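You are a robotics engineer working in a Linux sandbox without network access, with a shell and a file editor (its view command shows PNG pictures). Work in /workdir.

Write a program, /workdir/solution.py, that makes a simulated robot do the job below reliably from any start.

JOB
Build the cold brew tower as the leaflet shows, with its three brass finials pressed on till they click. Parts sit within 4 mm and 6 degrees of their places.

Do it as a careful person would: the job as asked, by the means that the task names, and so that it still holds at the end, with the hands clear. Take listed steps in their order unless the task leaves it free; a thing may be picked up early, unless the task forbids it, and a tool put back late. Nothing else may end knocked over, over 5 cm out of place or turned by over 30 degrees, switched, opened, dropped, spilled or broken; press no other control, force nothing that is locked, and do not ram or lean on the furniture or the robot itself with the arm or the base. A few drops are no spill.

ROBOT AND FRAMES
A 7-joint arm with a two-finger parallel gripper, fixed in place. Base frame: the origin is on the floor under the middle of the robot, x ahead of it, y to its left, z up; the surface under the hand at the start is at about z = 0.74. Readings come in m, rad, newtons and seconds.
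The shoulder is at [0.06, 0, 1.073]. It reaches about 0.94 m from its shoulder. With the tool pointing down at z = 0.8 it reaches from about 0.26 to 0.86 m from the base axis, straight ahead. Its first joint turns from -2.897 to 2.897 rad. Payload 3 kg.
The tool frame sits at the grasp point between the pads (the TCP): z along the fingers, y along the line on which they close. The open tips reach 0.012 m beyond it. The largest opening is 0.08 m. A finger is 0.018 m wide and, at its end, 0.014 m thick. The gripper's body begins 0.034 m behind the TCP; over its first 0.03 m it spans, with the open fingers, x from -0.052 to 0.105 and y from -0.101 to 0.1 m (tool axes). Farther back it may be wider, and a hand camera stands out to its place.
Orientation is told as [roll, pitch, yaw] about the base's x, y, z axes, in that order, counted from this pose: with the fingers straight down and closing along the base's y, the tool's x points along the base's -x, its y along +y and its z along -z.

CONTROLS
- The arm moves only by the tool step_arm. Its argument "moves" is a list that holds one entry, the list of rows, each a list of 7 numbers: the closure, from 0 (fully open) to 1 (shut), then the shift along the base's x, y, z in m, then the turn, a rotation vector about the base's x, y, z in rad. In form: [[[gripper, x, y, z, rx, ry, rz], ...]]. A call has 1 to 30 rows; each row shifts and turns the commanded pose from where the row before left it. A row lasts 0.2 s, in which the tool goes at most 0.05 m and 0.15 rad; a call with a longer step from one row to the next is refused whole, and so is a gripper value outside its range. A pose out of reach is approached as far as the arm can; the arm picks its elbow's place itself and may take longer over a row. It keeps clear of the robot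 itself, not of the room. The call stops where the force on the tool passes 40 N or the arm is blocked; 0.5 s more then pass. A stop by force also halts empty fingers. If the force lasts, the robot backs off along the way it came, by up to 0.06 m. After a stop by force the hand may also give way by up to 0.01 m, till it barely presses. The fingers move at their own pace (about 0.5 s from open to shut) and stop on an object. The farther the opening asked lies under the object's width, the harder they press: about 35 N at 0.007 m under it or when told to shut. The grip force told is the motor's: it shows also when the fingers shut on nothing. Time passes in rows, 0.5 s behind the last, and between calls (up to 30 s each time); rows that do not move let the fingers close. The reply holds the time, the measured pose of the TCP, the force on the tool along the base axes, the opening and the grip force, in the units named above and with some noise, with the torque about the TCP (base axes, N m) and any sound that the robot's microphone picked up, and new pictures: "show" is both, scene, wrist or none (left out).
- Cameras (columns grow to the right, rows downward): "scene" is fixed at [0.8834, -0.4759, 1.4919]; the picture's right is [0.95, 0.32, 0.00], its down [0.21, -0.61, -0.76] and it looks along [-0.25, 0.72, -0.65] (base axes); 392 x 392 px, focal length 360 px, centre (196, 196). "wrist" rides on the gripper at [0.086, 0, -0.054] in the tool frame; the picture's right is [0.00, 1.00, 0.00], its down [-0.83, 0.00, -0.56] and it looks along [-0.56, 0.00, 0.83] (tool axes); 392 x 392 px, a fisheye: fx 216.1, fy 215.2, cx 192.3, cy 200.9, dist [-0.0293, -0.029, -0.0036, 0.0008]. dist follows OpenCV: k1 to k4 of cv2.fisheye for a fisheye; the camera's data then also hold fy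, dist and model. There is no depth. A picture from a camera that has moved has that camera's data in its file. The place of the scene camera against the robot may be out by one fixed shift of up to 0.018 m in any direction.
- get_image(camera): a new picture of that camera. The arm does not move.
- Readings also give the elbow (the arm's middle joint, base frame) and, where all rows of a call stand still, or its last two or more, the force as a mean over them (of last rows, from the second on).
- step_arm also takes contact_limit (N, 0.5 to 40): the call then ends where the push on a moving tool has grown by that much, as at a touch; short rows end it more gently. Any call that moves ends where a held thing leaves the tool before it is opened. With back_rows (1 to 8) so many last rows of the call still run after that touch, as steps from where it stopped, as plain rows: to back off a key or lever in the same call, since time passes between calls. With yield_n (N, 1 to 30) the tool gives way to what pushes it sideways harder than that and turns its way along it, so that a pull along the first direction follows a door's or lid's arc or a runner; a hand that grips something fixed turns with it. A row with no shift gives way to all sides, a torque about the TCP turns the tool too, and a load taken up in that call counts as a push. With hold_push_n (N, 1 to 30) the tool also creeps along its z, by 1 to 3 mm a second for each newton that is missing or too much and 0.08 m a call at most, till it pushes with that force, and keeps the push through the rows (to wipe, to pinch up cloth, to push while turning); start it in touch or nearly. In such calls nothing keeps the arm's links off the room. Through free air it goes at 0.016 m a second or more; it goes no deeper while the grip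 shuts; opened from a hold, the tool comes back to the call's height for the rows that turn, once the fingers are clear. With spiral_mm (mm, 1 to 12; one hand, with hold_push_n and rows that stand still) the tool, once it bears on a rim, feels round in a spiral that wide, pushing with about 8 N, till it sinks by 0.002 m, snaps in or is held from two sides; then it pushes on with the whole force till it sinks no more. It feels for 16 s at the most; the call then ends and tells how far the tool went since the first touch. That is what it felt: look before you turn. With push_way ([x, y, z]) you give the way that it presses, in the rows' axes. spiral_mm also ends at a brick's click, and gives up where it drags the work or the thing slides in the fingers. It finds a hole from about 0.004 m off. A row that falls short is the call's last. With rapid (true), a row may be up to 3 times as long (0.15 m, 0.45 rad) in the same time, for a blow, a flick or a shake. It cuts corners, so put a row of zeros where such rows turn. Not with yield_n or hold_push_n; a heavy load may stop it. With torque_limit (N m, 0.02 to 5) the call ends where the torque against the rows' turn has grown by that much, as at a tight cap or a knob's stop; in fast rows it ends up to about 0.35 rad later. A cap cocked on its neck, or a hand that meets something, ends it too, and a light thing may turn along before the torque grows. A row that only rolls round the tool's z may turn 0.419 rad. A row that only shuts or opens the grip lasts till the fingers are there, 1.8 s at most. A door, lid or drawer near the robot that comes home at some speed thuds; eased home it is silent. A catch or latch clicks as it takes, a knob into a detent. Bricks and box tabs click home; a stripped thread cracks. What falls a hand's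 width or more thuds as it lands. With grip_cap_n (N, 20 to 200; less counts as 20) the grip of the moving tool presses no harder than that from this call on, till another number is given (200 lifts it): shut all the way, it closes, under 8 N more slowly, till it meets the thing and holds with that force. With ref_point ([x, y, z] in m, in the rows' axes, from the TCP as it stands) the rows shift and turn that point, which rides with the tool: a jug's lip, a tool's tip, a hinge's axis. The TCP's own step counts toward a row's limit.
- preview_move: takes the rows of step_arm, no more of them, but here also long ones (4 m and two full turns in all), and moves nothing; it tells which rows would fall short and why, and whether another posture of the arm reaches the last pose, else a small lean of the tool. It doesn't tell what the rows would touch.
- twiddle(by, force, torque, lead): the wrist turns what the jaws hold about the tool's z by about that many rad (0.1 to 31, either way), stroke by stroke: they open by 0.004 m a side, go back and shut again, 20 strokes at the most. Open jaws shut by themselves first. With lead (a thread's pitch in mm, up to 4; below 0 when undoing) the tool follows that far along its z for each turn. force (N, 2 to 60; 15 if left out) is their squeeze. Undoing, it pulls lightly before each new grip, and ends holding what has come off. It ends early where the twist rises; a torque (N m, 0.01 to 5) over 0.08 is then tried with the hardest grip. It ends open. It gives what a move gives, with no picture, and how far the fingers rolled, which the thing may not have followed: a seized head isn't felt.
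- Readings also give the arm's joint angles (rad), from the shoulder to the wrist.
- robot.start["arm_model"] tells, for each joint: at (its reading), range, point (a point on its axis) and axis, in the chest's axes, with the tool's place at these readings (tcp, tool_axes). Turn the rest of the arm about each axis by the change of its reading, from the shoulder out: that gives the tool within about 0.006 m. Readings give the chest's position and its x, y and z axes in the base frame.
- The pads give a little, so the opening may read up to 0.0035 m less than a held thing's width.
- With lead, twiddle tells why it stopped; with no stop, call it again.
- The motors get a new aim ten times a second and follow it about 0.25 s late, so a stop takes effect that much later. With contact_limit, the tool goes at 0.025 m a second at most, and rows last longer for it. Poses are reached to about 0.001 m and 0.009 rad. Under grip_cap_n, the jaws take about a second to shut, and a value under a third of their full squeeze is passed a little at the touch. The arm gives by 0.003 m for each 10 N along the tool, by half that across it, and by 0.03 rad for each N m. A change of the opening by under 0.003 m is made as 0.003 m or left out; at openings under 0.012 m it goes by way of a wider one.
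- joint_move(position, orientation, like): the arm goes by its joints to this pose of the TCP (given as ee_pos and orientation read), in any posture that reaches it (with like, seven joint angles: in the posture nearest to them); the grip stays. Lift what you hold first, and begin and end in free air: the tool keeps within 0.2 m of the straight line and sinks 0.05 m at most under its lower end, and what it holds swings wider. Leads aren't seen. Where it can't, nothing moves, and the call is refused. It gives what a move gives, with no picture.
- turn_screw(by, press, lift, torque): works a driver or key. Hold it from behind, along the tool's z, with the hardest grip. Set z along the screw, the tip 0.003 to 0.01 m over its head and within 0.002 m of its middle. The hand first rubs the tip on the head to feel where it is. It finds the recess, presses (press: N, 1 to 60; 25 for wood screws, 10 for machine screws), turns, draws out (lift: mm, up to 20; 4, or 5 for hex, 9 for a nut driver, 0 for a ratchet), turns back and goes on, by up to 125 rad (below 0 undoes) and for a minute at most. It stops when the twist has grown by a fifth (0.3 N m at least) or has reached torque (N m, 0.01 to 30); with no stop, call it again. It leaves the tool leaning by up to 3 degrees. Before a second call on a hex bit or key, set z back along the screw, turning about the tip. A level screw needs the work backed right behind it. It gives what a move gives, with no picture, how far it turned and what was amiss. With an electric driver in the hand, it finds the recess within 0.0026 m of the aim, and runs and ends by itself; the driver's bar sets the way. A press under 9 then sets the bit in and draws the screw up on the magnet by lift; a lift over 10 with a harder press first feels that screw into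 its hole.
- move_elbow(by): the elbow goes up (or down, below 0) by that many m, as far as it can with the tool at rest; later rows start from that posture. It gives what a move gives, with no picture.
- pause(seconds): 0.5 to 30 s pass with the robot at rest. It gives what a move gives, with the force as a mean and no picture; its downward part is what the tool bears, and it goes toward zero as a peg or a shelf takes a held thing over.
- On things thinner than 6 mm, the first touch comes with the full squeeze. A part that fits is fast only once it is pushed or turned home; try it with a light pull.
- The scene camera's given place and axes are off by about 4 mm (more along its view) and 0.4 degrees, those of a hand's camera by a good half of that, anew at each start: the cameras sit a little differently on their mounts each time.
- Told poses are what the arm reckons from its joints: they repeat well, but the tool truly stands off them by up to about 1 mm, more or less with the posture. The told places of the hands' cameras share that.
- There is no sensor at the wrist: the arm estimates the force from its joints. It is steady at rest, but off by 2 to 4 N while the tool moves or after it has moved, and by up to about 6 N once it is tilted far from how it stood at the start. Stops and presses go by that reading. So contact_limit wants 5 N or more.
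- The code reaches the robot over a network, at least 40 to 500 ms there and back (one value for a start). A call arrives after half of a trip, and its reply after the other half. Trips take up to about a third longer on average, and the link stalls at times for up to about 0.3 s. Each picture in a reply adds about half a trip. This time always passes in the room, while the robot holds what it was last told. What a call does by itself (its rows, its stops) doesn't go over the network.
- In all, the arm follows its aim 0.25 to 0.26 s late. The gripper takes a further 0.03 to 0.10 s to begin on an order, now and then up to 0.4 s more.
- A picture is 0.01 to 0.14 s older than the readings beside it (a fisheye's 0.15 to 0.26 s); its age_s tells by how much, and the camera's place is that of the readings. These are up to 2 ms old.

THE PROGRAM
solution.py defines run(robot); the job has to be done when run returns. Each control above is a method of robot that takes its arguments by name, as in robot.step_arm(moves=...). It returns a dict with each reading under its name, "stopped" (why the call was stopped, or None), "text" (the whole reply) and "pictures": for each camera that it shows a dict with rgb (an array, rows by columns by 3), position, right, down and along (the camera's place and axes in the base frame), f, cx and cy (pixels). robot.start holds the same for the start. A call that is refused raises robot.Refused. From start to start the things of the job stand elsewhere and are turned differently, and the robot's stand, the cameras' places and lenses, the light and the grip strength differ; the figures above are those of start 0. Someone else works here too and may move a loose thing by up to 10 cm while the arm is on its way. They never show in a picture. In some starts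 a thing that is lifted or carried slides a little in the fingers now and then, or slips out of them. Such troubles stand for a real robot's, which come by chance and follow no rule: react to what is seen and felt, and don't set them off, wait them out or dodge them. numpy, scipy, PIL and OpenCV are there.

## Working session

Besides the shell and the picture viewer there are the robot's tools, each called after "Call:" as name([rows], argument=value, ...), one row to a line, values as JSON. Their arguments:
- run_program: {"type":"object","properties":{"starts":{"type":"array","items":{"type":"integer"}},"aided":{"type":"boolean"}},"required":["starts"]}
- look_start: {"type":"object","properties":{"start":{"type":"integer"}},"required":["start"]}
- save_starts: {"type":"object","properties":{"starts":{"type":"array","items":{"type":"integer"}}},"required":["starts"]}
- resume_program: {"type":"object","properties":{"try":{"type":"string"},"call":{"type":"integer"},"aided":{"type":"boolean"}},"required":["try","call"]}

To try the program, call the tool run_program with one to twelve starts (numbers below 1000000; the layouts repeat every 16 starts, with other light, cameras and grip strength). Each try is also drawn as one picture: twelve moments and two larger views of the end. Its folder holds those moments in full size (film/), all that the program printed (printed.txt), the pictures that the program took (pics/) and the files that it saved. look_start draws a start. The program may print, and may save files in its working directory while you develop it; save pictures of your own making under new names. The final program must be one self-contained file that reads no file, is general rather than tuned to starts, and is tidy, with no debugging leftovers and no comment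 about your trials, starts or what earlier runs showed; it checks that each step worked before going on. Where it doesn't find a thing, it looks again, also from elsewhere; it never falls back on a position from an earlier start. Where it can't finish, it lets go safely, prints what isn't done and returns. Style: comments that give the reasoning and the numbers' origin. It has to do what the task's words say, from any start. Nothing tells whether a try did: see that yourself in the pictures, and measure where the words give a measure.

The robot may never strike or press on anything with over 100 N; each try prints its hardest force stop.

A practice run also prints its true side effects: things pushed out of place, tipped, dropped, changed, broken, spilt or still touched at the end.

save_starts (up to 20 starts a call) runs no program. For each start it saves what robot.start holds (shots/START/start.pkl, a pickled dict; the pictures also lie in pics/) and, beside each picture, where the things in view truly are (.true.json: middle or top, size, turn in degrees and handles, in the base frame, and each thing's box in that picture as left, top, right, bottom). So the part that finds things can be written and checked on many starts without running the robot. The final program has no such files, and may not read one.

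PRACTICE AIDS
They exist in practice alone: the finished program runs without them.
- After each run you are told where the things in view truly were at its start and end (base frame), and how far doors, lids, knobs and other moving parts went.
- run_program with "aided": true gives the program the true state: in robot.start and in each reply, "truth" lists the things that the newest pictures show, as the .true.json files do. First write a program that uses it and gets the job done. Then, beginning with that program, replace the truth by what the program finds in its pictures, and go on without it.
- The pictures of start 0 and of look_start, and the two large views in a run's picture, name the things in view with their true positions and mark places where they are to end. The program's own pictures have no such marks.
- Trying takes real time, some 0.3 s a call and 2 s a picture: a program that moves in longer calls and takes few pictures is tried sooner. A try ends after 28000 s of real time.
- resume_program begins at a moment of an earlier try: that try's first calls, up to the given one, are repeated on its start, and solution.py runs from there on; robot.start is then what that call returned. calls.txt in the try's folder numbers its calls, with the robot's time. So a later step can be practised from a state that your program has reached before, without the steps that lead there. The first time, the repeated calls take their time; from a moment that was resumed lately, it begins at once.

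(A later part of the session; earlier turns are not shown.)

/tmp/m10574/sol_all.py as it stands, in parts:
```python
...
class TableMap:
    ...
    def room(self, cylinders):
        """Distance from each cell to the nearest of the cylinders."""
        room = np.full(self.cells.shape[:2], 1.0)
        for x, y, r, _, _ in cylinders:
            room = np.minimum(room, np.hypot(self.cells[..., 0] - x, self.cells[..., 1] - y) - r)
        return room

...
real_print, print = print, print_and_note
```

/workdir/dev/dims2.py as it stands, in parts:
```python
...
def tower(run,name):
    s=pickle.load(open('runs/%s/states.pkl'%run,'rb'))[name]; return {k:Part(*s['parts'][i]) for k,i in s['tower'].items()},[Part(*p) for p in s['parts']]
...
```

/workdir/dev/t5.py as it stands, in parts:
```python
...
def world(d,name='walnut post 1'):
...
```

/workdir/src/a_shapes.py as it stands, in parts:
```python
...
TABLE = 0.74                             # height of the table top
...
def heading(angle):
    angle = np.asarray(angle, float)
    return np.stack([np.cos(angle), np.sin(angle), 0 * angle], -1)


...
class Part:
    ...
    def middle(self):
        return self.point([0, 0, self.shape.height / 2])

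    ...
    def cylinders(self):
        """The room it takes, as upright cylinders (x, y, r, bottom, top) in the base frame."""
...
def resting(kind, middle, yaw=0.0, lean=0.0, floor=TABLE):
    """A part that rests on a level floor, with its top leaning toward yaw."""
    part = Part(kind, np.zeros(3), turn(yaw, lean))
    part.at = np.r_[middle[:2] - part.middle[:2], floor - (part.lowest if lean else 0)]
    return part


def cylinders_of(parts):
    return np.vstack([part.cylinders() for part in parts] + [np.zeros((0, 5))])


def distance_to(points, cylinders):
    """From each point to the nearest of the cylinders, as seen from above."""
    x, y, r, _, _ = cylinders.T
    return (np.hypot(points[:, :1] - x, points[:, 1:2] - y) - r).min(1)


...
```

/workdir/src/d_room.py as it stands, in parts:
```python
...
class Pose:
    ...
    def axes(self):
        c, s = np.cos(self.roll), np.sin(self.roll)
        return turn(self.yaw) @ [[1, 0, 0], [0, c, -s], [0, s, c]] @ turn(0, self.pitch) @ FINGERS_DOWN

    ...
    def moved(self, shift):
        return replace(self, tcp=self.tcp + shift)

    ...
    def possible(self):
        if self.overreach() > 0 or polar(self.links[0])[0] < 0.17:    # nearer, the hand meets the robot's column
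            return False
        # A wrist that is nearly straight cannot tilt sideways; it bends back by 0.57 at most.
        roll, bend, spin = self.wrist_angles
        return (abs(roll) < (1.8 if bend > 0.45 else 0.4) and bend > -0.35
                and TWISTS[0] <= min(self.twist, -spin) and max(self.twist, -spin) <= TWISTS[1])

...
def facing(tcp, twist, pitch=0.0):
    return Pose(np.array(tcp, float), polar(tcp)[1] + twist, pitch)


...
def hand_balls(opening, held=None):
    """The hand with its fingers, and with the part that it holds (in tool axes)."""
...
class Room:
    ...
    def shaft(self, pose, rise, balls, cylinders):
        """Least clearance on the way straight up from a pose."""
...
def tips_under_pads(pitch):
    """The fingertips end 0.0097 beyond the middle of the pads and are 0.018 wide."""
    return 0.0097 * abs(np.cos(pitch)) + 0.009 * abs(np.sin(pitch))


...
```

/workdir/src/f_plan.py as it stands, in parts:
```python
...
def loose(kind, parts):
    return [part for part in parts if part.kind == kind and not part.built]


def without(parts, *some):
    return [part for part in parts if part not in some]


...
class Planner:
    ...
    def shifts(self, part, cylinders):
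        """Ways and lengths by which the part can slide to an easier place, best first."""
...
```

Call:
run_program(starts=[106,107,108,109,110,111,112,113,114,115,116,117])

```text
start 106: the program ran to its end; ended at 1023 s after 481 calls; force stops 0; side effects: none; picture: runs/039_start106/film.png
truly, at the start (base frame, m): round tower base middle [0.522, 0.32, 0.753], turned -43.0 degrees; long walnut post middle [0.556, 0.676, 0.829], turned -69.0 degrees; short beech post middle [0.519, 0.635, 0.825], turned -69.0 degrees; long walnut post middle [0.574, 0.629, 0.829], turned -69.0 degrees; short beech post middle [0.537, 0.588, 0.825], turned -69.0 degrees; long walnut post middle [0.592, 0.583, 0.829], turned -69.0 degrees; short beech post middle [0.555, 0.541, 0.825], turned -69.0 degrees; three-armed shelf middle [0.346, 0.423, 0.746], turned -36.0 degrees; three-armed shelf middle [0.127, 0.53, 0.746], turned 123.0 degrees; cork coaster middle [0.557, -0.054, 0.748], turned -173.0 degrees; straight glass carafe middle [0.639, 0.185, 0.776], turned -37.0 degrees; white drip lid middle [0.368, 0.144, 0.748], turned -76.0 degrees; short grounds glass middle [0.479, 0.131, 0.768], turned -115.0 degrees; stemmed steel filter middle [0.638, -0.008, 0.78], turned 34.0 degrees; red shower lid middle [0.767, 0.222, 0.748], turned -113.0 degrees; tall water glass middle [0.688, 0.075, 0.777], turned 141.0 degrees
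truly, at the end (base frame, m): round tower base middle [0.522, 0.32, 0.753], turned -43.0 degrees; long walnut post middle [0.456, 0.336, 0.831], turned -82.0 degrees; short beech post middle [0.541, 0.255, 0.959], turned -105.0 degrees; long walnut post middle [0.568, 0.369, 0.831], turned -93.0 degrees; short beech post middle [0.455, 0.336, 0.959], turned -80.0 degrees; long walnut post middle [0.541, 0.255, 0.831], turned -109.0 degrees; short beech post middle [0.569, 0.369, 0.959], turned -100.0 degrees; three-armed shelf middle [0.534, 0.333, 0.892], turned -44.0 degrees; three-armed shelf middle [0.505, 0.323, 1.004], turned 77.0 degrees; cork coaster middle [0.522, 0.32, 0.77], turned -119.0 degrees; straight glass carafe middle [0.522, 0.32, 0.81], turned 73.0 degrees; white drip lid middle [0.522, 0.32, 0.848], turned -52.0 degrees; short grounds glass middle [0.521, 0.32, 0.906], turned -98.0 degrees; stemmed steel filter middle [0.521, 0.32, 0.923], turned 70.0 degrees; red shower lid middle [0.521, 0.32, 0.936], turned -96.0 degrees; tall water glass middle [0.522, 0.319, 1.027], turned 169.0 degrees
The tower is built.
built 21 clicks 3

start 107: the program ran to its end; ended at 1268 s after 524 calls; force stops 0; side effects: none; picture: runs/039_start107/film.png
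truly, at the start (base frame, m): round tower base middle [0.574, 0.276, 0.753], turned -49.0 degrees; long walnut post middle [0.453, 0.641, 0.829], turned -52.0 degrees; short beech post middle [0.429, 0.59, 0.825], turned -52.0 degrees; long walnut post middle [0.484, 0.601, 0.829], turned -52.0 degrees; short beech post middle [0.46, 0.551, 0.825], turned -52.0 degrees; long walnut post middle [0.515, 0.562, 0.829], turned -52.0 degrees; short beech post middle [0.491, 0.512, 0.825], turned -52.0 degrees; three-armed shelf middle [0.629, 0.68, 0.746], turned -9.0 degrees; three-armed shelf middle [0.315, 0.435, 0.746], turned 129.0 degrees; cork coaster middle [0.721, -0.061, 0.748], turned -39.0 degrees; straight glass carafe middle [0.944, -0.031, 0.776], turned 25.0 degrees; white drip lid middle [0.775, -0.155, 0.748], turned -121.0 degrees; short grounds glass middle [0.848, 0.105, 0.768], turned -135.0 degrees; stemmed steel filter middle [0.782, 0.039, 0.78], turned -86.0 degrees; red shower lid middle [0.864, -0.126, 0.748], turned 165.0 degrees; tall water glass middle [0.767, 0.192, 0.777], turned 106.0 degrees
truly, at the end (base frame, m): round tower base middle [0.574, 0.276, 0.753], turned -49.0 degrees; long walnut post middle [0.51, 0.299, 0.831], turned -76.0 degrees; short beech post middle [0.626, 0.32, 0.959], turned -80.0 degrees; long walnut post middle [0.586, 0.209, 0.831], turned -115.0 degrees; short beech post middle [0.587, 0.209, 0.959], turned -114.0 degrees; long walnut post middle [0.626, 0.32, 0.831], turned -83.0 degrees; short beech post middle [0.51, 0.299, 0.959], turned -68.0 degrees; three-armed shelf middle [0.578, 0.259, 1.004], turned -169.0 degrees; three-armed shelf middle [0.558, 0.282, 0.892], turned 70.0 degrees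; cork coaster middle [0.575, 0.276, 0.77], turned 8.0 degrees; straight glass carafe middle [0.576, 0.276, 0.81], turned 159.0 degrees; white drip lid middle [0.575, 0.277, 0.848], turned -67.0 degrees; short grounds glass middle [0.575, 0.276, 0.906], turned -116.0 degrees; stemmed steel filter middle [0.574, 0.276, 0.923], turned -62.0 degrees; red shower lid middle [0.574, 0.277, 0.936], turned -158.0 degrees; tall water glass middle [0.576, 0.276, 1.027], turned 159.0 degrees
The tower is built.
built 21 clicks 3

start 108: the program ran to its end; ended at 1012 s after 468 calls; force stops 0; side effects: none; picture: runs/039_start108/film.png
truly, at the start (base frame, m): round tower base middle [0.524, 0.312, 0.753], turned -48.0 degrees; long walnut post middle [0.498, 0.722, 0.829], turned -50.0 degrees; short beech post middle [0.476, 0.671, 0.825], turned -50.0 degrees; long walnut post middle [0.53, 0.684, 0.829], turned -50.0 degrees; short beech post middle [0.508, 0.633, 0.825], turned -50.0 degrees; long walnut post middle [0.563, 0.646, 0.829], turned -50.0 degrees; short beech post middle [0.54, 0.595, 0.825], turned -50.0 degrees; three-armed shelf middle [0.423, 0.53, 0.746], turned 147.0 degrees; three-armed shelf middle [0.245, 0.454, 0.746], turned -145.0 degrees; cork coaster middle [0.438, 0.118, 0.748], turned -53.0 degrees; straight glass carafe middle [0.578, 0.15, 0.776], turned -52.0 degrees; white drip lid middle [0.37, 0.24, 0.748], turned 165.0 degrees; short grounds glass middle [0.725, -0.139, 0.768], turned 60.0 degrees; stemmed steel filter middle [0.698, 0.246, 0.78], turned 72.0 degrees; red shower lid middle [0.738, 0.007, 0.748], turned 63.0 degrees; tall water glass middle [0.558, 0.0, 0.777], turned 48.0 degrees
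truly, at the end (base frame, m): round tower base middle [0.524, 0.312, 0.753], turned -48.0 degrees; long walnut post middle [0.459, 0.333, 0.831], turned -68.0 degrees; short beech post middle [0.46, 0.334, 0.959], turned -68.0 degrees; long walnut post middle [0.575, 0.358, 0.831], turned -101.0 degrees; short beech post middle [0.538, 0.246, 0.959], turned -107.0 degrees; long walnut post middle [0.538, 0.246, 0.831], turned -105.0 degrees; short beech post middle [0.575, 0.358, 0.959], turned -76.0 degrees; three-armed shelf middle [0.527, 0.296, 1.004], turned -168.0 degrees; three-armed shelf middle [0.528, 0.296, 0.892], turned -168.0 degrees; cork coaster middle [0.524, 0.313, 0.77], turned -27.0 degrees; straight glass carafe middle [0.524, 0.311, 0.81], turned -4.0 degrees; white drip lid middle [0.524, 0.312, 0.848], turned 170.0 degrees; short grounds glass middle [0.525, 0.311, 0.906], turned 106.0 degrees; stemmed steel filter middle [0.524, 0.311, 0.923], turned 85.0 degrees; red shower lid middle [0.524, 0.311, 0.936], turned 96.0 degrees; tall water glass middle [0.523, 0.312, 1.027], turned 82.0 degrees
  164 SLID walnut post touch [-0.055 -0.209 -0.899] [14, 14, 16, 13]
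  408 SLID shelf hand [-0.22  -0.636  0.381] [104, 104, 104, 101]
  854 SLID finial hand [ 0.243 -0.547  1.116] [2, 2, 6, 1]
The tower is built.
built 21 clicks 3

start 109: the program ran to its end; ended at 1070 s after 478 calls; force stops 0; side effects: none; picture: runs/039_start109/film.png
truly, at the start (base frame, m): round tower base middle [0.509, 0.281, 0.753], turned -41.0 degrees; long walnut post middle [0.506, 0.693, 0.829], turned -49.0 degrees; short beech post middle [0.484, 0.641, 0.825], turned -49.0 degrees; long walnut post middle [0.538, 0.655, 0.829], turned -49.0 degrees; short beech post middle [0.517, 0.603, 0.825], turned -49.0 degrees; long walnut post middle [0.571, 0.617, 0.829], turned -49.0 degrees; short beech post middle [0.549, 0.565, 0.825], turned -49.0 degrees; three-armed shelf middle [0.336, 0.412, 0.746], turned -35.0 degrees; three-armed shelf middle [0.16, 0.514, 0.746], turned 148.0 degrees; cork coaster middle [0.732, 0.258, 0.748], turned 172.0 degrees; straight glass carafe middle [0.618, 0.147, 0.776], turned -170.0 degrees; white drip lid middle [0.78, 0.182, 0.748], turned 24.0 degrees; short grounds glass middle [0.658, 0.352, 0.768], turned 54.0 degrees; stemmed steel filter middle [0.739, -0.037, 0.78], turned 104.0 degrees; red shower lid middle [0.675, 0.018, 0.748], turned -5.0 degrees; tall water glass middle [0.67, 0.494, 0.777], turned 11.0 degrees
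truly, at the end (base frame, m): round tower base middle [0.509, 0.281, 0.753], turned -41.0 degrees; long walnut post middle [0.442, 0.294, 0.831], turned -68.0 degrees; short beech post middle [0.553, 0.332, 0.959], turned -82.0 degrees; long walnut post middle [0.553, 0.332, 0.831], turned -99.0 degrees; short beech post middle [0.53, 0.216, 0.959], turned -107.0 degrees; long walnut post middle [0.53, 0.216, 0.831], turned -105.0 degrees; short beech post middle [0.442, 0.294, 0.959], turned -60.0 degrees; three-armed shelf middle [0.519, 0.294, 0.892], turned -41.0 degrees; three-armed shelf middle [0.492, 0.284, 1.004], turned 79.0 degrees; cork coaster middle [0.509, 0.281, 0.77], turned -139.0 degrees; straight glass carafe middle [0.509, 0.282, 0.81], turned -54.0 degrees; white drip lid middle [0.51, 0.282, 0.848], turned 60.0 degrees; short grounds glass middle [0.508, 0.281, 0.906], turned 45.0 degrees; stemmed steel filter middle [0.508, 0.281, 0.923], turned 138.0 degrees; red shower lid middle [0.509, 0.282, 0.936], turned 25.0 degrees; tall water glass middle [0.508, 0.28, 1.027], turned 24.0 degrees
  164 SLID walnut post touch [0.049 0.03  0.928] [5, 5, 12, 8]
The tower is built.
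built 21 clicks 3

start 110: the program ran to its end; ended at 1117 s after 488 calls; force stops 0; side effects: none; picture: runs/039_start110/film.png
truly, at the start (base frame, m): round tower base middle [0.485, 0.369, 0.753], turned -46.0 degrees; long walnut post middle [0.41, 0.713, 0.829], turned -57.0 degrees; short beech post middle [0.381, 0.665, 0.825], turned -57.0 degrees; long walnut post middle [0.437, 0.671, 0.829], turned -57.0 degrees; short beech post middle [0.408, 0.623, 0.825], turned -57.0 degrees; long walnut post middle [0.464, 0.628, 0.829], turned -57.0 degrees; short beech post middle [0.435, 0.58, 0.825], turned -57.0 degrees; three-armed shelf middle [0.32, 0.513, 0.746], turned -134.0 degrees; three-armed shelf middle [0.195, 0.732, 0.746], turned 39.0 degrees; cork coaster middle [0.493, 0.148, 0.748], turned 60.0 degrees; straight glass carafe middle [0.576, 0.219, 0.776], turned 113.0 degrees; white drip lid middle [0.677, -0.048, 0.748], turned 84.0 degrees; short grounds glass middle [0.733, 0.426, 0.768], turned 154.0 degrees; stemmed steel filter middle [0.66, 0.078, 0.78], turned 11.0 degrees; red shower lid middle [0.773, 0.206, 0.748], turned 164.0 degrees; tall water glass middle [0.628, 0.47, 0.777], turned 140.0 degrees
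truly, at the end (base frame, m): round tower base middle [0.485, 0.369, 0.753], turned -46.0 degrees; long walnut post middle [0.42, 0.387, 0.831], turned -75.0 degrees; short beech post middle [0.502, 0.303, 0.959], turned -98.0 degrees; long walnut post middle [0.501, 0.303, 0.831], turned -111.0 degrees; short beech post middle [0.421, 0.387, 0.959], turned -72.0 degrees; long walnut post middle [0.534, 0.416, 0.831], turned -74.0 degrees; short beech post middle [0.534, 0.416, 0.959], turned -94.0 degrees; three-armed shelf middle [0.498, 0.381, 0.892], turned -46.0 degrees; three-armed shelf middle [0.498, 0.381, 1.004], turned -46.0 degrees; cork coaster middle [0.485, 0.37, 0.77], turned 86.0 degrees; straight glass carafe middle [0.486, 0.37, 0.81], turned 146.0 degrees; white drip lid middle [0.486, 0.37, 0.848], turned 134.0 degrees; short grounds glass middle [0.485, 0.37, 0.906], turned 143.0 degrees; stemmed steel filter middle [0.486, 0.37, 0.923], turned 45.0 degrees; red shower lid middle [0.485, 0.37, 0.936], turned -152.0 degrees; tall water glass middle [0.485, 0.368, 1.027], turned 142.0 degrees
   53   !! outline water glass [0.626 0.47  0.739] 0.37
  199 SLID walnut post hand [0.059 0.497 3.124] [2, 2, 8, 0]
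upper shelf: the shelf slipped out of the fingers
upper shelf: the shelf slipped out of the fingers
upper shelf: the shelf slipped out of the fingers
needle: the needle slipped out of the fingers
needle: no room for a grip on the needle
needle: no room for a grip on the needle
needle: no room for a grip on the needle
needle: no room for a grip on the needle
needle: no room for a grip on the needle
Not done: the needle is not in place; still to be placed: needle, blue lid
built 19 clicks 3

start 111: the program ran to its end; ended at 1257 s after 541 calls; force stops 0; side effects: none; picture: runs/039_start111/film.png
truly, at the start (base frame, m): round tower base middle [0.438, 0.368, 0.753], turned -45.0 degrees; long walnut post middle [0.413, 0.79, 0.829], turned -79.0 degrees; short beech post middle [0.369, 0.755, 0.825], turned -79.0 degrees; long walnut post middle [0.423, 0.74, 0.829], turned -79.0 degrees; short beech post middle [0.378, 0.706, 0.825], turned -79.0 degrees; long walnut post middle [0.432, 0.691, 0.829], turned -79.0 degrees; short beech post middle [0.388, 0.657, 0.825], turned -79.0 degrees; three-armed shelf middle [0.195, 0.401, 0.746], turned -58.0 degrees; three-armed shelf middle [0.108, 0.684, 0.746], turned 11.0 degrees; cork coaster middle [0.59, 0.011, 0.748], turned -46.0 degrees; straight glass carafe middle [0.56, 0.468, 0.776], turned -23.0 degrees; white drip lid middle [0.751, 0.291, 0.748], turned -126.0 degrees; short grounds glass middle [0.602, 0.131, 0.768], turned 50.0 degrees; stemmed steel filter middle [0.675, 0.319, 0.78], turned -37.0 degrees; red shower lid middle [0.752, 0.096, 0.748], turned -62.0 degrees; tall water glass middle [0.8, 0.206, 0.777], turned 69.0 degrees
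truly, at the end (base frame, m): round tower base middle [0.438, 0.368, 0.753], turned -45.0 degrees; long walnut post middle [0.372, 0.386, 0.831], turned -73.0 degrees; short beech post middle [0.372, 0.386, 0.959], turned -96.0 degrees; long walnut post middle [0.486, 0.416, 0.831], turned -99.0 degrees; short beech post middle [0.487, 0.416, 0.959], turned -101.0 degrees; long walnut post middle [0.456, 0.302, 0.831], turned -104.0 degrees; short beech post middle [0.456, 0.302, 0.959], turned -104.0 degrees; three-armed shelf middle [0.45, 0.38, 0.892], turned -45.0 degrees; three-armed shelf middle [0.451, 0.379, 1.004], turned -45.0 degrees; cork coaster middle [0.439, 0.369, 0.77], turned -31.0 degrees; straight glass carafe middle [0.439, 0.369, 0.81], turned -39.0 degrees; white drip lid middle [0.439, 0.369, 0.848], turned -22.0 degrees; short grounds glass middle [0.437, 0.367, 0.906], turned 80.0 degrees; stemmed steel filter middle [0.436, 0.367, 0.923], turned -21.0 degrees; red shower lid middle [0.437, 0.367, 0.936], turned -26.0 degrees; tall water glass middle [0.439, 0.366, 1.027], turned 98.0 degrees
  458 SLID white lid hand [ 1.212 -1.042  0.415] [50, 50, 48, 50]
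  473 SLID white lid touch [-1.212 -0.347 -0.415] [61, 60, 58, 55]
needle: the needle does not sit flat
 1129 SLID needle hand [ 0.07  -0.818  0.877] [2, 2, 3, -1]
needle: the needle does not sit flat
The tower is built.
built 21 clicks 3

start 112: the program ran to its end; ended at 1317 s after 609 calls; force stops 0; side effects: none; picture: runs/039_start112/film.png
truly, at the start (base frame, m): round tower base middle [0.605, 0.228, 0.753], turned -60.0 degrees; long walnut post middle [0.5, 0.581, 0.829], turned -7.0 degrees; short beech post middle [0.518, 0.528, 0.825], turned -7.0 degrees; long walnut post middle [0.55, 0.574, 0.829], turned -7.0 degrees; short beech post middle [0.568, 0.522, 0.825], turned -7.0 degrees; long walnut post middle [0.599, 0.568, 0.829], turned -7.0 degrees; short beech post middle [0.617, 0.515, 0.825], turned -7.0 degrees; three-armed shelf middle [0.415, 0.35, 0.746], turned -26.0 degrees; three-armed shelf middle [0.219, 0.493, 0.746], turned 26.0 degrees; cork coaster middle [0.483, 0.075, 0.748], turned 148.0 degrees; straight glass carafe middle [0.815, 0.062, 0.776], turned 33.0 degrees; white drip lid middle [0.61, -0.087, 0.748], turned 27.0 degrees; short grounds glass middle [0.697, -0.054, 0.768], turned -24.0 degrees; stemmed steel filter middle [0.941, 0.036, 0.78], turned -149.0 degrees; red shower lid middle [0.75, 0.127, 0.748], turned 10.0 degrees; tall water glass middle [0.815, -0.056, 0.777], turned 59.0 degrees
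truly, at the end (base frame, m): round tower base middle [0.69, 0.239, 0.753], turned -58.0 degrees; long walnut post middle [0.629, 0.27, 0.831], turned -33.0 degrees; short beech post middle [0.629, 0.27, 0.959], turned -31.0 degrees; long walnut post middle [0.747, 0.275, 0.831], turned -15.0 degrees; short beech post middle [0.747, 0.275, 0.959], turned -12.0 degrees; long walnut post middle [0.693, 0.171, 0.831], turned -19.0 degrees; short beech post middle [0.692, 0.171, 0.959], turned -25.0 degrees; three-armed shelf middle [0.705, 0.248, 0.892], turned -58.0 degrees; three-armed shelf middle [0.704, 0.248, 1.004], turned -57.0 degrees; cork coaster middle [0.689, 0.238, 0.77], turned 172.0 degrees; straight glass carafe middle [0.689, 0.237, 0.81], turned 32.0 degrees; white drip lid middle [0.688, 0.238, 0.848], turned 69.0 degrees; short grounds glass middle [0.691, 0.239, 0.906], turned 1.0 degrees; stemmed steel filter middle [0.691, 0.239, 0.923], turned -180.0 degrees; red shower lid middle [0.691, 0.239, 0.936], turned -89.0 degrees; tall water glass middle [0.689, 0.238, 1.027], turned -57.0 degrees
  229 SLID blue lid hand [-0.306 -0.795  0.869] [65, 65, 62, 66]
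  363 SLID walnut post hand [ 0.028 -0.84   0.94 ] [4, 4, 9, 4]
  662 SLID red lid hand [-0.62  -1.047 -0.257] [47, 47, 45, 59]
  763 SLID beech post touch [ 0.176 -0.459  2.547] [2, 2, 22, 17]
  796 SLID beech post hand [-0.078 -0.737  3.026] [6, 6, 19, 14]
water glass: the water glass slipped out of the fingers
water glass: the water glass slipped out of the fingers
The tower is built.
built 21 clicks 3

start 113: the program ran to its end; ended at 1182 s after 529 calls; force stops 0; side effects: none; picture: runs/039_start113/film.png
truly, at the start (base frame, m): round tower base middle [0.546, 0.288, 0.753], turned -135.0 degrees; long walnut post middle [0.368, 0.665, 0.829], turned -7.0 degrees; short beech post middle [0.387, 0.612, 0.825], turned -7.0 degrees; long walnut post middle [0.418, 0.659, 0.829], turned -7.0 degrees; short beech post middle [0.436, 0.606, 0.825], turned -7.0 degrees; long walnut post middle [0.467, 0.652, 0.829], turned -7.0 degrees; short beech post middle [0.486, 0.6, 0.825], turned -7.0 degrees; three-armed shelf middle [0.308, 0.355, 0.746], turned -22.0 degrees; three-armed shelf middle [0.127, 0.516, 0.746], turned 93.0 degrees; cork coaster middle [0.42, 0.11, 0.748], turned -54.0 degrees; straight glass carafe middle [0.437, 0.204, 0.776], turned -40.0 degrees; white drip lid middle [0.739, -0.136, 0.748], turned -124.0 degrees; short grounds glass middle [0.536, 0.046, 0.768], turned 60.0 degrees; stemmed steel filter middle [0.787, 0.171, 0.78], turned 58.0 degrees; red shower lid middle [0.682, 0.018, 0.748], turned -52.0 degrees; tall water glass middle [0.706, 0.408, 0.777], turned -105.0 degrees
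truly, at the end (base frame, m): round tower base middle [0.546, 0.288, 0.753], turned -135.0 degrees; long walnut post middle [0.48, 0.27, 0.831], turned -40.0 degrees; short beech post middle [0.48, 0.27, 0.959], turned -36.0 degrees; short beech post middle [0.564, 0.353, 0.959], turned -10.0 degrees; long walnut post middle [0.593, 0.239, 0.831], turned -11.0 degrees; short beech post middle [0.593, 0.239, 0.959], turned -17.0 degrees; three-armed shelf middle [0.549, 0.304, 0.892], turned -15.0 degrees; three-armed shelf middle [0.55, 0.304, 1.004], turned -15.0 degrees; cork coaster middle [0.546, 0.288, 0.77], turned 76.0 degrees; straight glass carafe middle [0.546, 0.288, 0.81], turned 7.0 degrees; short grounds glass middle [0.545, 0.288, 0.906], turned 85.0 degrees; stemmed steel filter middle [0.546, 0.288, 0.923], turned 75.0 degrees; red shower lid middle [0.545, 0.288, 0.936], turned -23.0 degrees; tall water glass middle [0.545, 0.287, 1.027], turned -117.0 degrees; brass valve needle middle [0.545, 0.287, 1.047], turned -30.0 degrees; blue water lid middle [0.545, 0.287, 1.067], turned -50.0 degrees
   54   !! outline water glass [0.705 0.408 0.74 ] 0.42
   54   !! outline carafe [0.436 0.204 0.739] 0.52
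  873 SLID shelf touch [ 0.951 -0.444  0.688] [70, 70, 71, 70]
The tower is built.
built 21 clicks 3

start 114: the program ran to its end; ended at 1164 s after 525 calls; force stops 0; side effects: none; picture: runs/039_start114/film.png
truly, at the start (base frame, m): round tower base middle [0.519, 0.288, 0.753], turned -54.0 degrees; long walnut post middle [0.538, 0.714, 0.829], turned -63.0 degrees; short beech post middle [0.505, 0.669, 0.825], turned -63.0 degrees; long walnut post middle [0.561, 0.67, 0.829], turned -63.0 degrees; short beech post middle [0.527, 0.625, 0.825], turned -63.0 degrees; long walnut post middle [0.583, 0.625, 0.829], turned -63.0 degrees; short beech post middle [0.55, 0.58, 0.825], turned -63.0 degrees; three-armed shelf middle [0.34, 0.452, 0.746], turned -51.0 degrees; three-armed shelf middle [0.154, 0.63, 0.746], turned 90.0 degrees; cork coaster middle [0.617, 0.089, 0.748], turned -31.0 degrees; straight glass carafe middle [0.743, 0.229, 0.776], turned 93.0 degrees; white drip lid middle [0.725, -0.008, 0.748], turned -163.0 degrees; short grounds glass middle [0.536, 0.045, 0.768], turned -50.0 degrees; stemmed steel filter middle [0.591, -0.047, 0.78], turned -123.0 degrees; red shower lid middle [0.442, 0.095, 0.748], turned -20.0 degrees; tall water glass middle [0.887, 0.202, 0.777], turned -87.0 degrees
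truly, at the end (base frame, m): round tower base middle [0.519, 0.288, 0.753], turned -54.0 degrees; long walnut post middle [0.457, 0.316, 0.831], turned -81.0 degrees; short beech post middle [0.457, 0.316, 0.959], turned -82.0 degrees; long walnut post middle [0.574, 0.327, 0.831], turned -104.0 degrees; short beech post middle [0.574, 0.327, 0.959], turned -104.0 degrees; long walnut post middle [0.526, 0.22, 0.831], turned -108.0 degrees; short beech post middle [0.526, 0.22, 0.959], turned -108.0 degrees; three-armed shelf middle [0.533, 0.298, 0.892], turned -54.0 degrees; three-armed shelf middle [0.503, 0.294, 1.004], turned 66.0 degrees; cork coaster middle [0.519, 0.287, 0.77], turned 27.0 degrees; straight glass carafe middle [0.519, 0.287, 0.81], turned 112.0 degrees; white drip lid middle [0.519, 0.287, 0.848], turned -114.0 degrees; short grounds glass middle [0.519, 0.288, 0.906], turned -24.0 degrees; stemmed steel filter middle [0.519, 0.288, 0.923], turned -87.0 degrees; red shower lid middle [0.52, 0.288, 0.936], turned -2.0 degrees; tall water glass middle [0.519, 0.288, 1.027], turned -69.0 degrees
  143 SLID finial hand [-0.043  0.1    1.623] [1, 1, 7, 2]
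walnut post 1: the blue lid slipped out of the fingers
  411 SLID coaster hand [ 0.055 -0.186 -0.254] [70, 70, 68, 72]
The tower is built.
built 21 clicks 3

start 115: the program ran to its end; ended at 1057 s after 487 calls; force stops 0; side effects: none; picture: runs/039_start115/film.png
truly, at the start (base frame, m): round tower base middle [0.575, 0.424, 0.753], turned 51.0 degrees; long walnut post middle [0.34, 0.65, 0.829], turned -23.0 degrees; short beech post middle [0.343, 0.594, 0.825], turned -23.0 degrees; long walnut post middle [0.386, 0.63, 0.829], turned -23.0 degrees; short beech post middle [0.389, 0.575, 0.825], turned -23.0 degrees; long walnut post middle [0.432, 0.611, 0.829], turned -23.0 degrees; short beech post middle [0.435, 0.555, 0.825], turned -23.0 degrees; three-armed shelf middle [0.31, 0.388, 0.746], turned 49.0 degrees; three-armed shelf middle [0.128, 0.513, 0.746], turned -13.0 degrees; cork coaster middle [0.651, -0.117, 0.748], turned -78.0 degrees; straight glass carafe middle [0.665, 0.0, 0.776], turned -168.0 degrees; white drip lid middle [0.537, 0.036, 0.748], turned -150.0 degrees; short grounds glass middle [0.686, 0.092, 0.768], turned -45.0 degrees; stemmed steel filter middle [0.61, 0.116, 0.78], turned 12.0 degrees; red shower lid middle [0.355, 0.202, 0.748], turned -132.0 degrees; tall water glass middle [0.729, 0.167, 0.777], turned 69.0 degrees
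truly, at the end (base frame, m): round tower base middle [0.575, 0.424, 0.753], turned 51.0 degrees; long walnut post middle [0.521, 0.466, 0.831], turned -45.0 degrees; short beech post middle [0.521, 0.466, 0.959], turned -42.0 degrees; long walnut post middle [0.638, 0.448, 0.831], turned 4.0 degrees; short beech post middle [0.638, 0.448, 0.959], turned -5.0 degrees; long walnut post middle [0.564, 0.356, 0.831], turned -8.0 degrees; short beech post middle [0.564, 0.356, 0.959], turned -4.0 degrees; three-armed shelf middle [0.562, 0.434, 0.892], turned 51.0 degrees; three-armed shelf middle [0.591, 0.43, 1.004], turned -69.0 degrees; cork coaster middle [0.575, 0.424, 0.77], turned -14.0 degrees; straight glass carafe middle [0.575, 0.423, 0.81], turned -167.0 degrees; white drip lid middle [0.574, 0.424, 0.848], turned -131.0 degrees; short grounds glass middle [0.575, 0.424, 0.906], turned -23.0 degrees; stemmed steel filter middle [0.575, 0.423, 0.923], turned 40.0 degrees; red shower lid middle [0.575, 0.424, 0.936], turned -129.0 degrees; tall water glass middle [0.575, 0.423, 1.027], turned 95.0 degrees
  200 SLID walnut post touch [-0.098 -0.696 20.039] [0, 0, 5, -8]
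  582 SLID red lid hand [-0.132 -1.021  6.467] [-13, -13, 59, 55]
The tower is built.
built 21 clicks 3

start 116: the program ran to its end; ended at 1015 s after 461 calls; force stops 0; side effects: none; picture: runs/039_start116/film.png
truly, at the start (base frame, m): round tower base middle [0.47, 0.373, 0.753], turned -131.0 degrees; long walnut post middle [0.366, 0.75, 0.829], turned -13.0 degrees; short beech post middle [0.379, 0.696, 0.825], turned -13.0 degrees; long walnut post middle [0.415, 0.739, 0.829], turned -13.0 degrees; short beech post middle [0.427, 0.684, 0.825], turned -13.0 degrees; long walnut post middle [0.463, 0.727, 0.829], turned -13.0 degrees; short beech post middle [0.476, 0.673, 0.825], turned -13.0 degrees; three-armed shelf middle [0.272, 0.495, 0.746], turned -2.0 degrees; three-armed shelf middle [0.133, 0.664, 0.746], turned 77.0 degrees; cork coaster middle [0.661, 0.091, 0.748], turned 8.0 degrees; straight glass carafe middle [0.608, 0.513, 0.776], turned -131.0 degrees; white drip lid middle [0.455, 0.059, 0.748], turned 11.0 degrees; short grounds glass middle [0.517, 0.195, 0.768], turned 8.0 degrees; stemmed steel filter middle [0.607, 0.286, 0.78], turned 140.0 degrees; red shower lid middle [0.562, 0.023, 0.748], turned 174.0 degrees; tall water glass middle [0.58, 0.618, 0.777], turned 153.0 degrees
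truly, at the end (base frame, m): round tower base middle [0.47, 0.373, 0.753], turned -131.0 degrees; long walnut post middle [0.521, 0.328, 0.831], turned -16.0 degrees; short beech post middle [0.406, 0.351, 0.959], turned -33.0 degrees; short beech post middle [0.483, 0.44, 0.959], turned 1.0 degrees; long walnut post middle [0.405, 0.351, 0.831], turned -29.0 degrees; short beech post middle [0.521, 0.328, 0.959], turned -6.0 degrees; three-armed shelf middle [0.473, 0.39, 0.892], turned -11.0 degrees; three-armed shelf middle [0.454, 0.367, 1.004], turned 109.0 degrees; cork coaster middle [0.47, 0.373, 0.77], turned 79.0 degrees; straight glass carafe middle [0.47, 0.373, 0.81], turned -104.0 degrees; white drip lid middle [0.47, 0.374, 0.848], turned 83.0 degrees; short grounds glass middle [0.47, 0.373, 0.906], turned 27.0 degrees; stemmed steel filter middle [0.47, 0.373, 0.923], turned 154.0 degrees; red shower lid middle [0.47, 0.373, 0.936], turned -146.0 degrees; tall water glass middle [0.47, 0.372, 1.027], turned -165.0 degrees; brass valve needle middle [0.47, 0.373, 1.047], turned -29.0 degrees
The tower is built.
built 21 clicks 3

start 117: the program ran to its end; ended at 1313 s after 524 calls; force stops 0; side effects: none; picture: runs/039_start117/film.png
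truly, at the start (base frame, m): round tower base middle [0.368, 0.438, 0.753], turned -45.0 degrees; long walnut post middle [0.265, 0.773, 0.829], turned -25.0 degrees; short beech post middle [0.266, 0.717, 0.825], turned -25.0 degrees; long walnut post middle [0.31, 0.751, 0.829], turned -25.0 degrees; short beech post middle [0.311, 0.696, 0.825], turned -25.0 degrees; long walnut post middle [0.355, 0.73, 0.829], turned -25.0 degrees; short beech post middle [0.357, 0.674, 0.825], turned -25.0 degrees; three-armed shelf middle [0.183, 0.596, 0.746], turned -48.0 degrees; three-armed shelf middle [0.028, 0.785, 0.746], turned 24.0 degrees; cork coaster middle [0.662, 0.22, 0.748], turned -155.0 degrees; straight glass carafe middle [0.434, 0.193, 0.776], turned 148.0 degrees; white drip lid middle [0.469, 0.068, 0.748], turned 34.0 degrees; short grounds glass middle [0.709, 0.088, 0.768], turned -139.0 degrees; stemmed steel filter middle [0.475, 0.356, 0.78], turned 142.0 degrees; red shower lid middle [0.576, 0.122, 0.748], turned -130.0 degrees; tall water glass middle [0.49, 0.534, 0.777], turned 104.0 degrees
truly, at the end (base frame, m): round tower base middle [0.368, 0.438, 0.753], turned -45.0 degrees; long walnut post middle [0.302, 0.456, 0.831], turned -38.0 degrees; short beech post middle [0.302, 0.455, 0.959], turned -37.0 degrees; long walnut post middle [0.415, 0.487, 0.831], turned -73.0 degrees; short beech post middle [0.386, 0.372, 0.959], turned -87.0 degrees; long walnut post middle [0.385, 0.372, 0.831], turned 6.0 degrees; short beech post middle [0.416, 0.487, 0.959], turned -57.0 degrees; three-armed shelf middle [0.38, 0.451, 0.892], turned -45.0 degrees; three-armed shelf middle [0.351, 0.442, 1.004], turned 76.0 degrees; cork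 coaster middle [0.367, 0.438, 0.77], turned -147.0 degrees; straight glass carafe middle [0.367, 0.437, 0.81], turned 170.0 degrees; white drip lid middle [0.367, 0.437, 0.848], turned 71.0 degrees; short grounds glass middle [0.369, 0.439, 0.906], turned -92.0 degrees; stemmed steel filter middle [0.369, 0.439, 0.923], turned 77.0 degrees; red shower lid middle [0.369, 0.438, 0.936], turned -109.0 degrees; tall water glass middle [0.367, 0.437, 1.027], turned 110.0 degrees
finial 1: the finial slipped out of the fingers
 1287 SLID blue lid hand [-3.609 -0.074  4.315] [5, 5, 23, 46]
The tower is built.
built 21 clicks 3
```

```bash
cd /workdir; sed -n '/=== needle/,$p' runs/039_start110/notes.txt | cut -c1-190 | head -30; echo; sed -n '/=== needle/,/=== blue/p' runs/039_start111/notes.txt | cut -c1-150; ls runs/039_start110/pics | tail -4
```

```text
 1045 === needle (call 470)
 1045 plan needle r 0.73 twist 0.00 pitch 0.00 lower 0.00
 1051   locate needle        sup 0.78 d [ 1.2  0.4 -0. ] [0. 0. 0.]
 1053   locate needle        sup 0.64 d [-0.2 -0.5 -0.1] [0. 0. 0.]
 1057 gripped needle 0.0094 40.0 servo 0.3
 1057   ref    needle        sup 0.64 d [0.5 0.4 0.3] [0. 0. 0.]
 1066   !! stopped in row 16: the held thing left the tool; the commanded pose is now the measured one {'heard': 'thud'} [ 0.62  0.12  0.3   1.6  -0.04  1.42  0.07]
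PRINT needle: the needle slipped out of the fingers
 1072   rated 50/0.85(0.498 0.488 0.745 y-2.50 l1.57) 49/0.87(0.497 0.488 0.745 y0.65 l1.57) 38/0.70(0.498 0.489 0.756 y0.63 l1.80) 32/0.63(0.485 0.478 0.793 y-0.00 l0.00)
 1072 again needle [0.498 0.488 0.745] lean 1.57 sup 0.85
 1078 elbow 0.0297 0.0006 [-0.008 -0.025  0.009  0.003 -0.002  0.001  0.003] [ 0.2   -0.429  0.1  ] None
 1086   rated 53/0.67(0.499 0.489 0.745 y0.67 l1.57) 48/0.63(0.501 0.490 0.744 y-2.48 l1.54) 48/0.63(0.500 0.490 0.745 y-2.49 l1.57) 46/0.62(0.500 0.490 0.745 y-2.49 l1.57)
 1086 again close needle [0.499 0.489 0.745] lean 1.57 yaw 0.67 sup 0.67
 1086   locate needle        sup 0.46 d [ 0.5 -0.3 -0. ] [-0.  0. -7.]
 1086   locate needle        sup 0.51 d [-0.1 -0.1 -0.1] [-0.  0.  2.]
PRINT needle: no room for a grip on the needle
PRINT needle: no room for a grip on the needle
PRINT needle: no room for a grip on the needle
PRINT needle: no room for a grip on the needle
PRINT needle: no room for a grip on the needle
 1116   locate base          sup 0.47 d [-0.3 -1.2  0.8] [0. 0. 6.]
PRINT Not done: the needle is not in place; still to be placed: needle, blue lid

 1057 === needle (call 448)
 1057 plan needle r 0.75 twist 0.00 pitch 0.00 lower 0.00
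 1065   locate needle        sup 0.66 d [-1.1 -0.2 -0. ] [0. 0. 0.]
 1067   locate needle        sup 0.82 d [ 0.  -0.2 -0. ] [0. 0. 0.]
 1072 gripped needle 0.0094 31.3 servo 0.8
 1072   ref    needle        sup 0.71 d [ 0.6 -0.   0.5] [ 0.  0. -0.]
 1089   hand   needle        sup 0.00 d [-0.  -1.1  0. ] [0. 0. 0.] pts [8, 8, 5, 0]
 1089   hover  water glass   sup 0.57 d [-0.2 -0.1  0.3] [0. 0. 0.]
 1091 miss [ 0.377  0.029 72.999] servo 0.4
 1095 down  [ 0.126 -0.375 26.801] [-0.6, 0.5, -1.1]
 1096   hand   needle        sup 0.00 d [ 0.   0.4 -0. ] [0. 0. 0.] pts [5, 5, 3, -1]
 1096   hover  water glass   sup 0.64 d [-0.1  0.1  0.3] [0. 0. 0.]
 1098 miss [-0.113 -0.171 17.4  ] servo 0.2
 1101 down stopped in row 14: [-0.387  0.151  0.1  ] [-1.4, -2.2, 0.3]
 1102   touch  needle        sup 0.00 d [ 0.  -0.3  0. ] [0. 0. 0.] pts [5, 5, 2, -3]
 1108   placed needle        sup 0.49 d [0.3 0.9 0.1] [-0.  0.  0.]
 1108   free   needle        sup 0.73 d [0.1 0.1 2.4] [-20. 103.   0.]
PRINT needle: the needle does not sit flat
 1108 plan needle r 0.53 twist 0.00 pitch 0.00 lower 0.00
 1110   locate needle        sup 0.61 d [0.3 0.6 0. ] [0. 0. 0.]
 1112   locate needle        sup 0.61 d [0.4 0.4 0. ] [0. 0. 0.]
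 1120 gripped needle 0.0094 31.9 servo 0.5
 1120   ref    needle        sup 0.47 d [-0.2 -0.9 -0.5] [ 0. -0.  0.]
 1129   hand   needle        sup 0.00 d [ 0.  -0.8 -0.9] [ 0.  0. -0.] pts [2, 2, 3, -1]
 1129 SLID needle hand [ 0.07  -0.818  0.877] [2, 2, 3, -1]
 1129   hover  water glass   sup 0.61 d [-0.3  0.1  0.4] [0. 0. 0.]
 1131 miss [-0.563 -0.134 72.219] servo 0.6
 1134 down  [ 0.237 -0.335 26.719] [-1.7, -1.7, -2.4]
 1135   hand   needle        sup 0.00 d [0. 0. 0.] [0. 0. 0.] pts [4, 5, 2, -3]
 1135   hover  water glass   sup 0.66 d [ 0.3 -0.   0.6] [0. 0. 0.]
 1138 miss [ 0.115 -0.007 18.119] servo 0.9 0.1
 1142 down stopped in row 14: [0.363 0.354 1.425] [1.5, 1.1, -0.7]
 1142   touch  needle        sup 0.00 d [ 0.  -0.3  0. ] [0. 0. 0.] pts [2, 5, 2, -4]
 1148   placed needle        sup 0.39 d [ 0.1 -1.1 -0. ] [ 1.  0. -0.]
 1148   free   needle        sup 0.73 d [0.  0.2 2.6] [33. 89.  0.]
PRINT needle: the needle does not sit flat
 1148 plan needle r 0.53 twist 0.00 pitch 0.00 lower 0.00
 1151   locate needle        sup 0.66 d [-0.1  0.8 -0. ] [0. 0. 0.]
 1153   locate needle        sup 0.69 d [-0.1 -0.9 -0. ] [0. 0. 0.]
 1161 gripped needle 0.0094 31.9 servo 0.5
 1161   ref    needle        sup 0.39 d [-0.3 -1.6 -0.4] [ 0. -0. -0.]
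 1170   hand   needle        sup 0.00 d [-0.  -0.7  0. ] [0. 0. 0.] pts [3, 3, 1, 0]
 1170   hover  water glass   sup 0.59 d [-0.4 -1.4  0.2] [0. 0. 0.]
 1174 miss [ 0.16  -0.182 72.506] servo 1.0 0.2
 1177 down  [ 0.458 -0.282 27.506] [0.4, -1.0, -1.0]
 1178   hand   needle        sup 0.00 d [-0. -0.  0.] [0. 0. 0.] pts [2, 2, 1, -3]
 1178   hover  water glass   sup 0.64 d [0.  0.  0.4] [0. 0. 0.]
 1186 miss [-0.08  -0.159 17.605] servo 0.4 0.6 0.6 0.4 0.4 0.2
 1190 down stopped in row 13: [0.284 0.602 2.505] [0.2, -0.9, 0.7]
 1191   touch  needle        sup 0.00 d [-0.  -0.5  0. ] [0. 0. 0.] pts [3, 3, 2, -3]
 1196   placed needle        sup 0.70 d [-0.5  0.2 -0.2] [-0. -0. -0.]
 1196   free   needle        sup 0.70 d [-0.1  0.1  0.1] [-2. -9. -0.]
 1196 === blue lid (call 512)
538_wrist.json
538_wrist.png
541_wrist.json
541_wrist.png
```

```bash
cd /workdir/dev && cat > t45.py <<'EOF'
from t5 import *
B=world('/workdir/runs/039_start110','needle'); P=B.planner
f=loose('needle',B.parts)[0]; n=resting('needle',np.array([.499,.489,0]),.67,np.pi/2); f.at,f.axes,f.racked=n.at,n.axes,False
others=cylinders_of(without(B.parts,f)); own=f.cylinders(); balls=hand_balls(0.); base=B.tower['base']
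print([(p.kind,np.round(p.at,3)) for p in B.parts if not p.built], distance_to(own[:,:2],base.cylinders()).min()-.005)
sh=P.shifts(f,others); print([(round(np.arctan2(w[1],w[0]),2),l) for w,l in sh])
way=heading(.67+np.pi/2)
for s in (-.04,-.02,0,.02,.04):
  best=[]
  for pitch,twist in product((0,-.35,.3,.5,.8,1.05),np.arange(-4,9)*np.pi/8):
    for back in (.018,.024,.03):
        pose=facing(np.r_[f.middle[:2],TABLE+.003+tips_under_pads(pitch)]+s*heading(.67)-back*way,twist,pitch); pose=pose.moved(-.003*pose.axes[:,2])
        if pose.possible(): best.append((round(min(B.room.shaft(pose,.08,balls,others),B.room.shaft(pose,.08,balls,own)),4),pitch,round(twist,2),back,round(pitch*heading(pose.yaw)@way,2)))
  print(s,[tuple(map(float,b)) for b in sorted(best)[::-1][:3]])
EOF
OMP_NUM_THREADS=1 python3 t45.py; python3 fits.py 039_start111 needle placed,free 2>&1 | tail -3; head -12 fits.py
```

```text
[('rack', array([0.426, 0.636, 0.74 ])), ('needle', array([0.458, 0.456, 0.745])), ('blue lid', array([0.819, 0.141, 0.74 ]))] -0.004456908711823633
[(np.float64(1.83), 0.06), (np.float64(1.57), 0.06), (np.float64(1.31), 0.06), (np.float64(2.62), 0.06), (np.float64(1.83), 0.03), (np.float64(1.05), 0.06), (np.float64(1.57), 0.03), (np.float64(2.09), 0.03), (np.float64(1.31), 0.03), (np.float64(1.05), 0.1), (np.float64(2.88), 0.06), (np.float64(3.14), 0.1), (np.float64(2.36), 0.03), (np.float64(1.05), 0.03), (np.float64(0.79), 0.06), (np.float64(2.62), 0.03), (np.float64(0.79), 0.03), (np.float64(0.79), 0.1), (np.float64(0.52), 0.06), (np.float64(2.88), 0.03), (np.float64(3.14), 0.06), (np.float64(0.52), 0.03)]
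-0.04 [(-0.0103, 0.5, 0.79, 0.018, 0.4), (-0.0105, 0.8, 0.79, 0.018, 0.64), (-0.0106, 0.5, 1.18, 0.03, 0.48)]
-0.02 [(-0.009, 0.5, 0.79, 0.018, 0.4), (-0.0094, 0.8, 0.79, 0.018, 0.64), (-0.0097, 0.8, 0.79, 0.024, 0.64)]
0 [(-0.0013, 0.8, 1.57, 0.018, 0.79), (-0.0017, 0.8, 1.18, 0.018, 0.78), (-0.0023, 0.8, 0.79, 0.024, 0.64)]
0.02 [(0.0033, 0.5, 1.57, 0.018, 0.5), (0.0028, 0.8, 1.18, 0.03, 0.77), (0.0017, 0.5, 1.57, 0.024, 0.5)]
0.04 [(0.0119, 0.5, 1.18, 0.03, 0.48), (0.0082, 0.5, 1.57, 0.024, 0.5), (0.0072, 0.5, 1.57, 0.03, 0.5)]
    mount,log=pickle.load(open(d+'/log.pkl','rb'))
                          ~~~~^^^^^^^^^^^^^^^^^^^
FileNotFoundError: [Errno 2] No such file or directory: '039_start111/log.pkl'
"""python3 dev/fits.py RUN [kind-substr] [tag,tag] [box] -> /tmp/f.png ; green = before, yellow = after"""
from ld import *
def loadlog(d):
    mount,log=pickle.load(open(d+'/log.pkl','rb'))
    files=sorted(glob.glob(d+'/pics/*wrist.json')); pos=np.array([json.load(open(f))['position'] for f in files])
    return mount,log,files,pos
def fits(d,kind='',tags=None):
    mount,log,files,pos=loadlog(d); out=[]
    for e in log:
        if e[0]!='fit' or kind not in e[4][0] or (tags and e[1] not in tags): continue
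        i=np.argmin(np.linalg.norm(pos-e[2],axis=1)); f=files[i].replace('.json','.png')
        rep=loadreply(f,e[3]['opening'])
```

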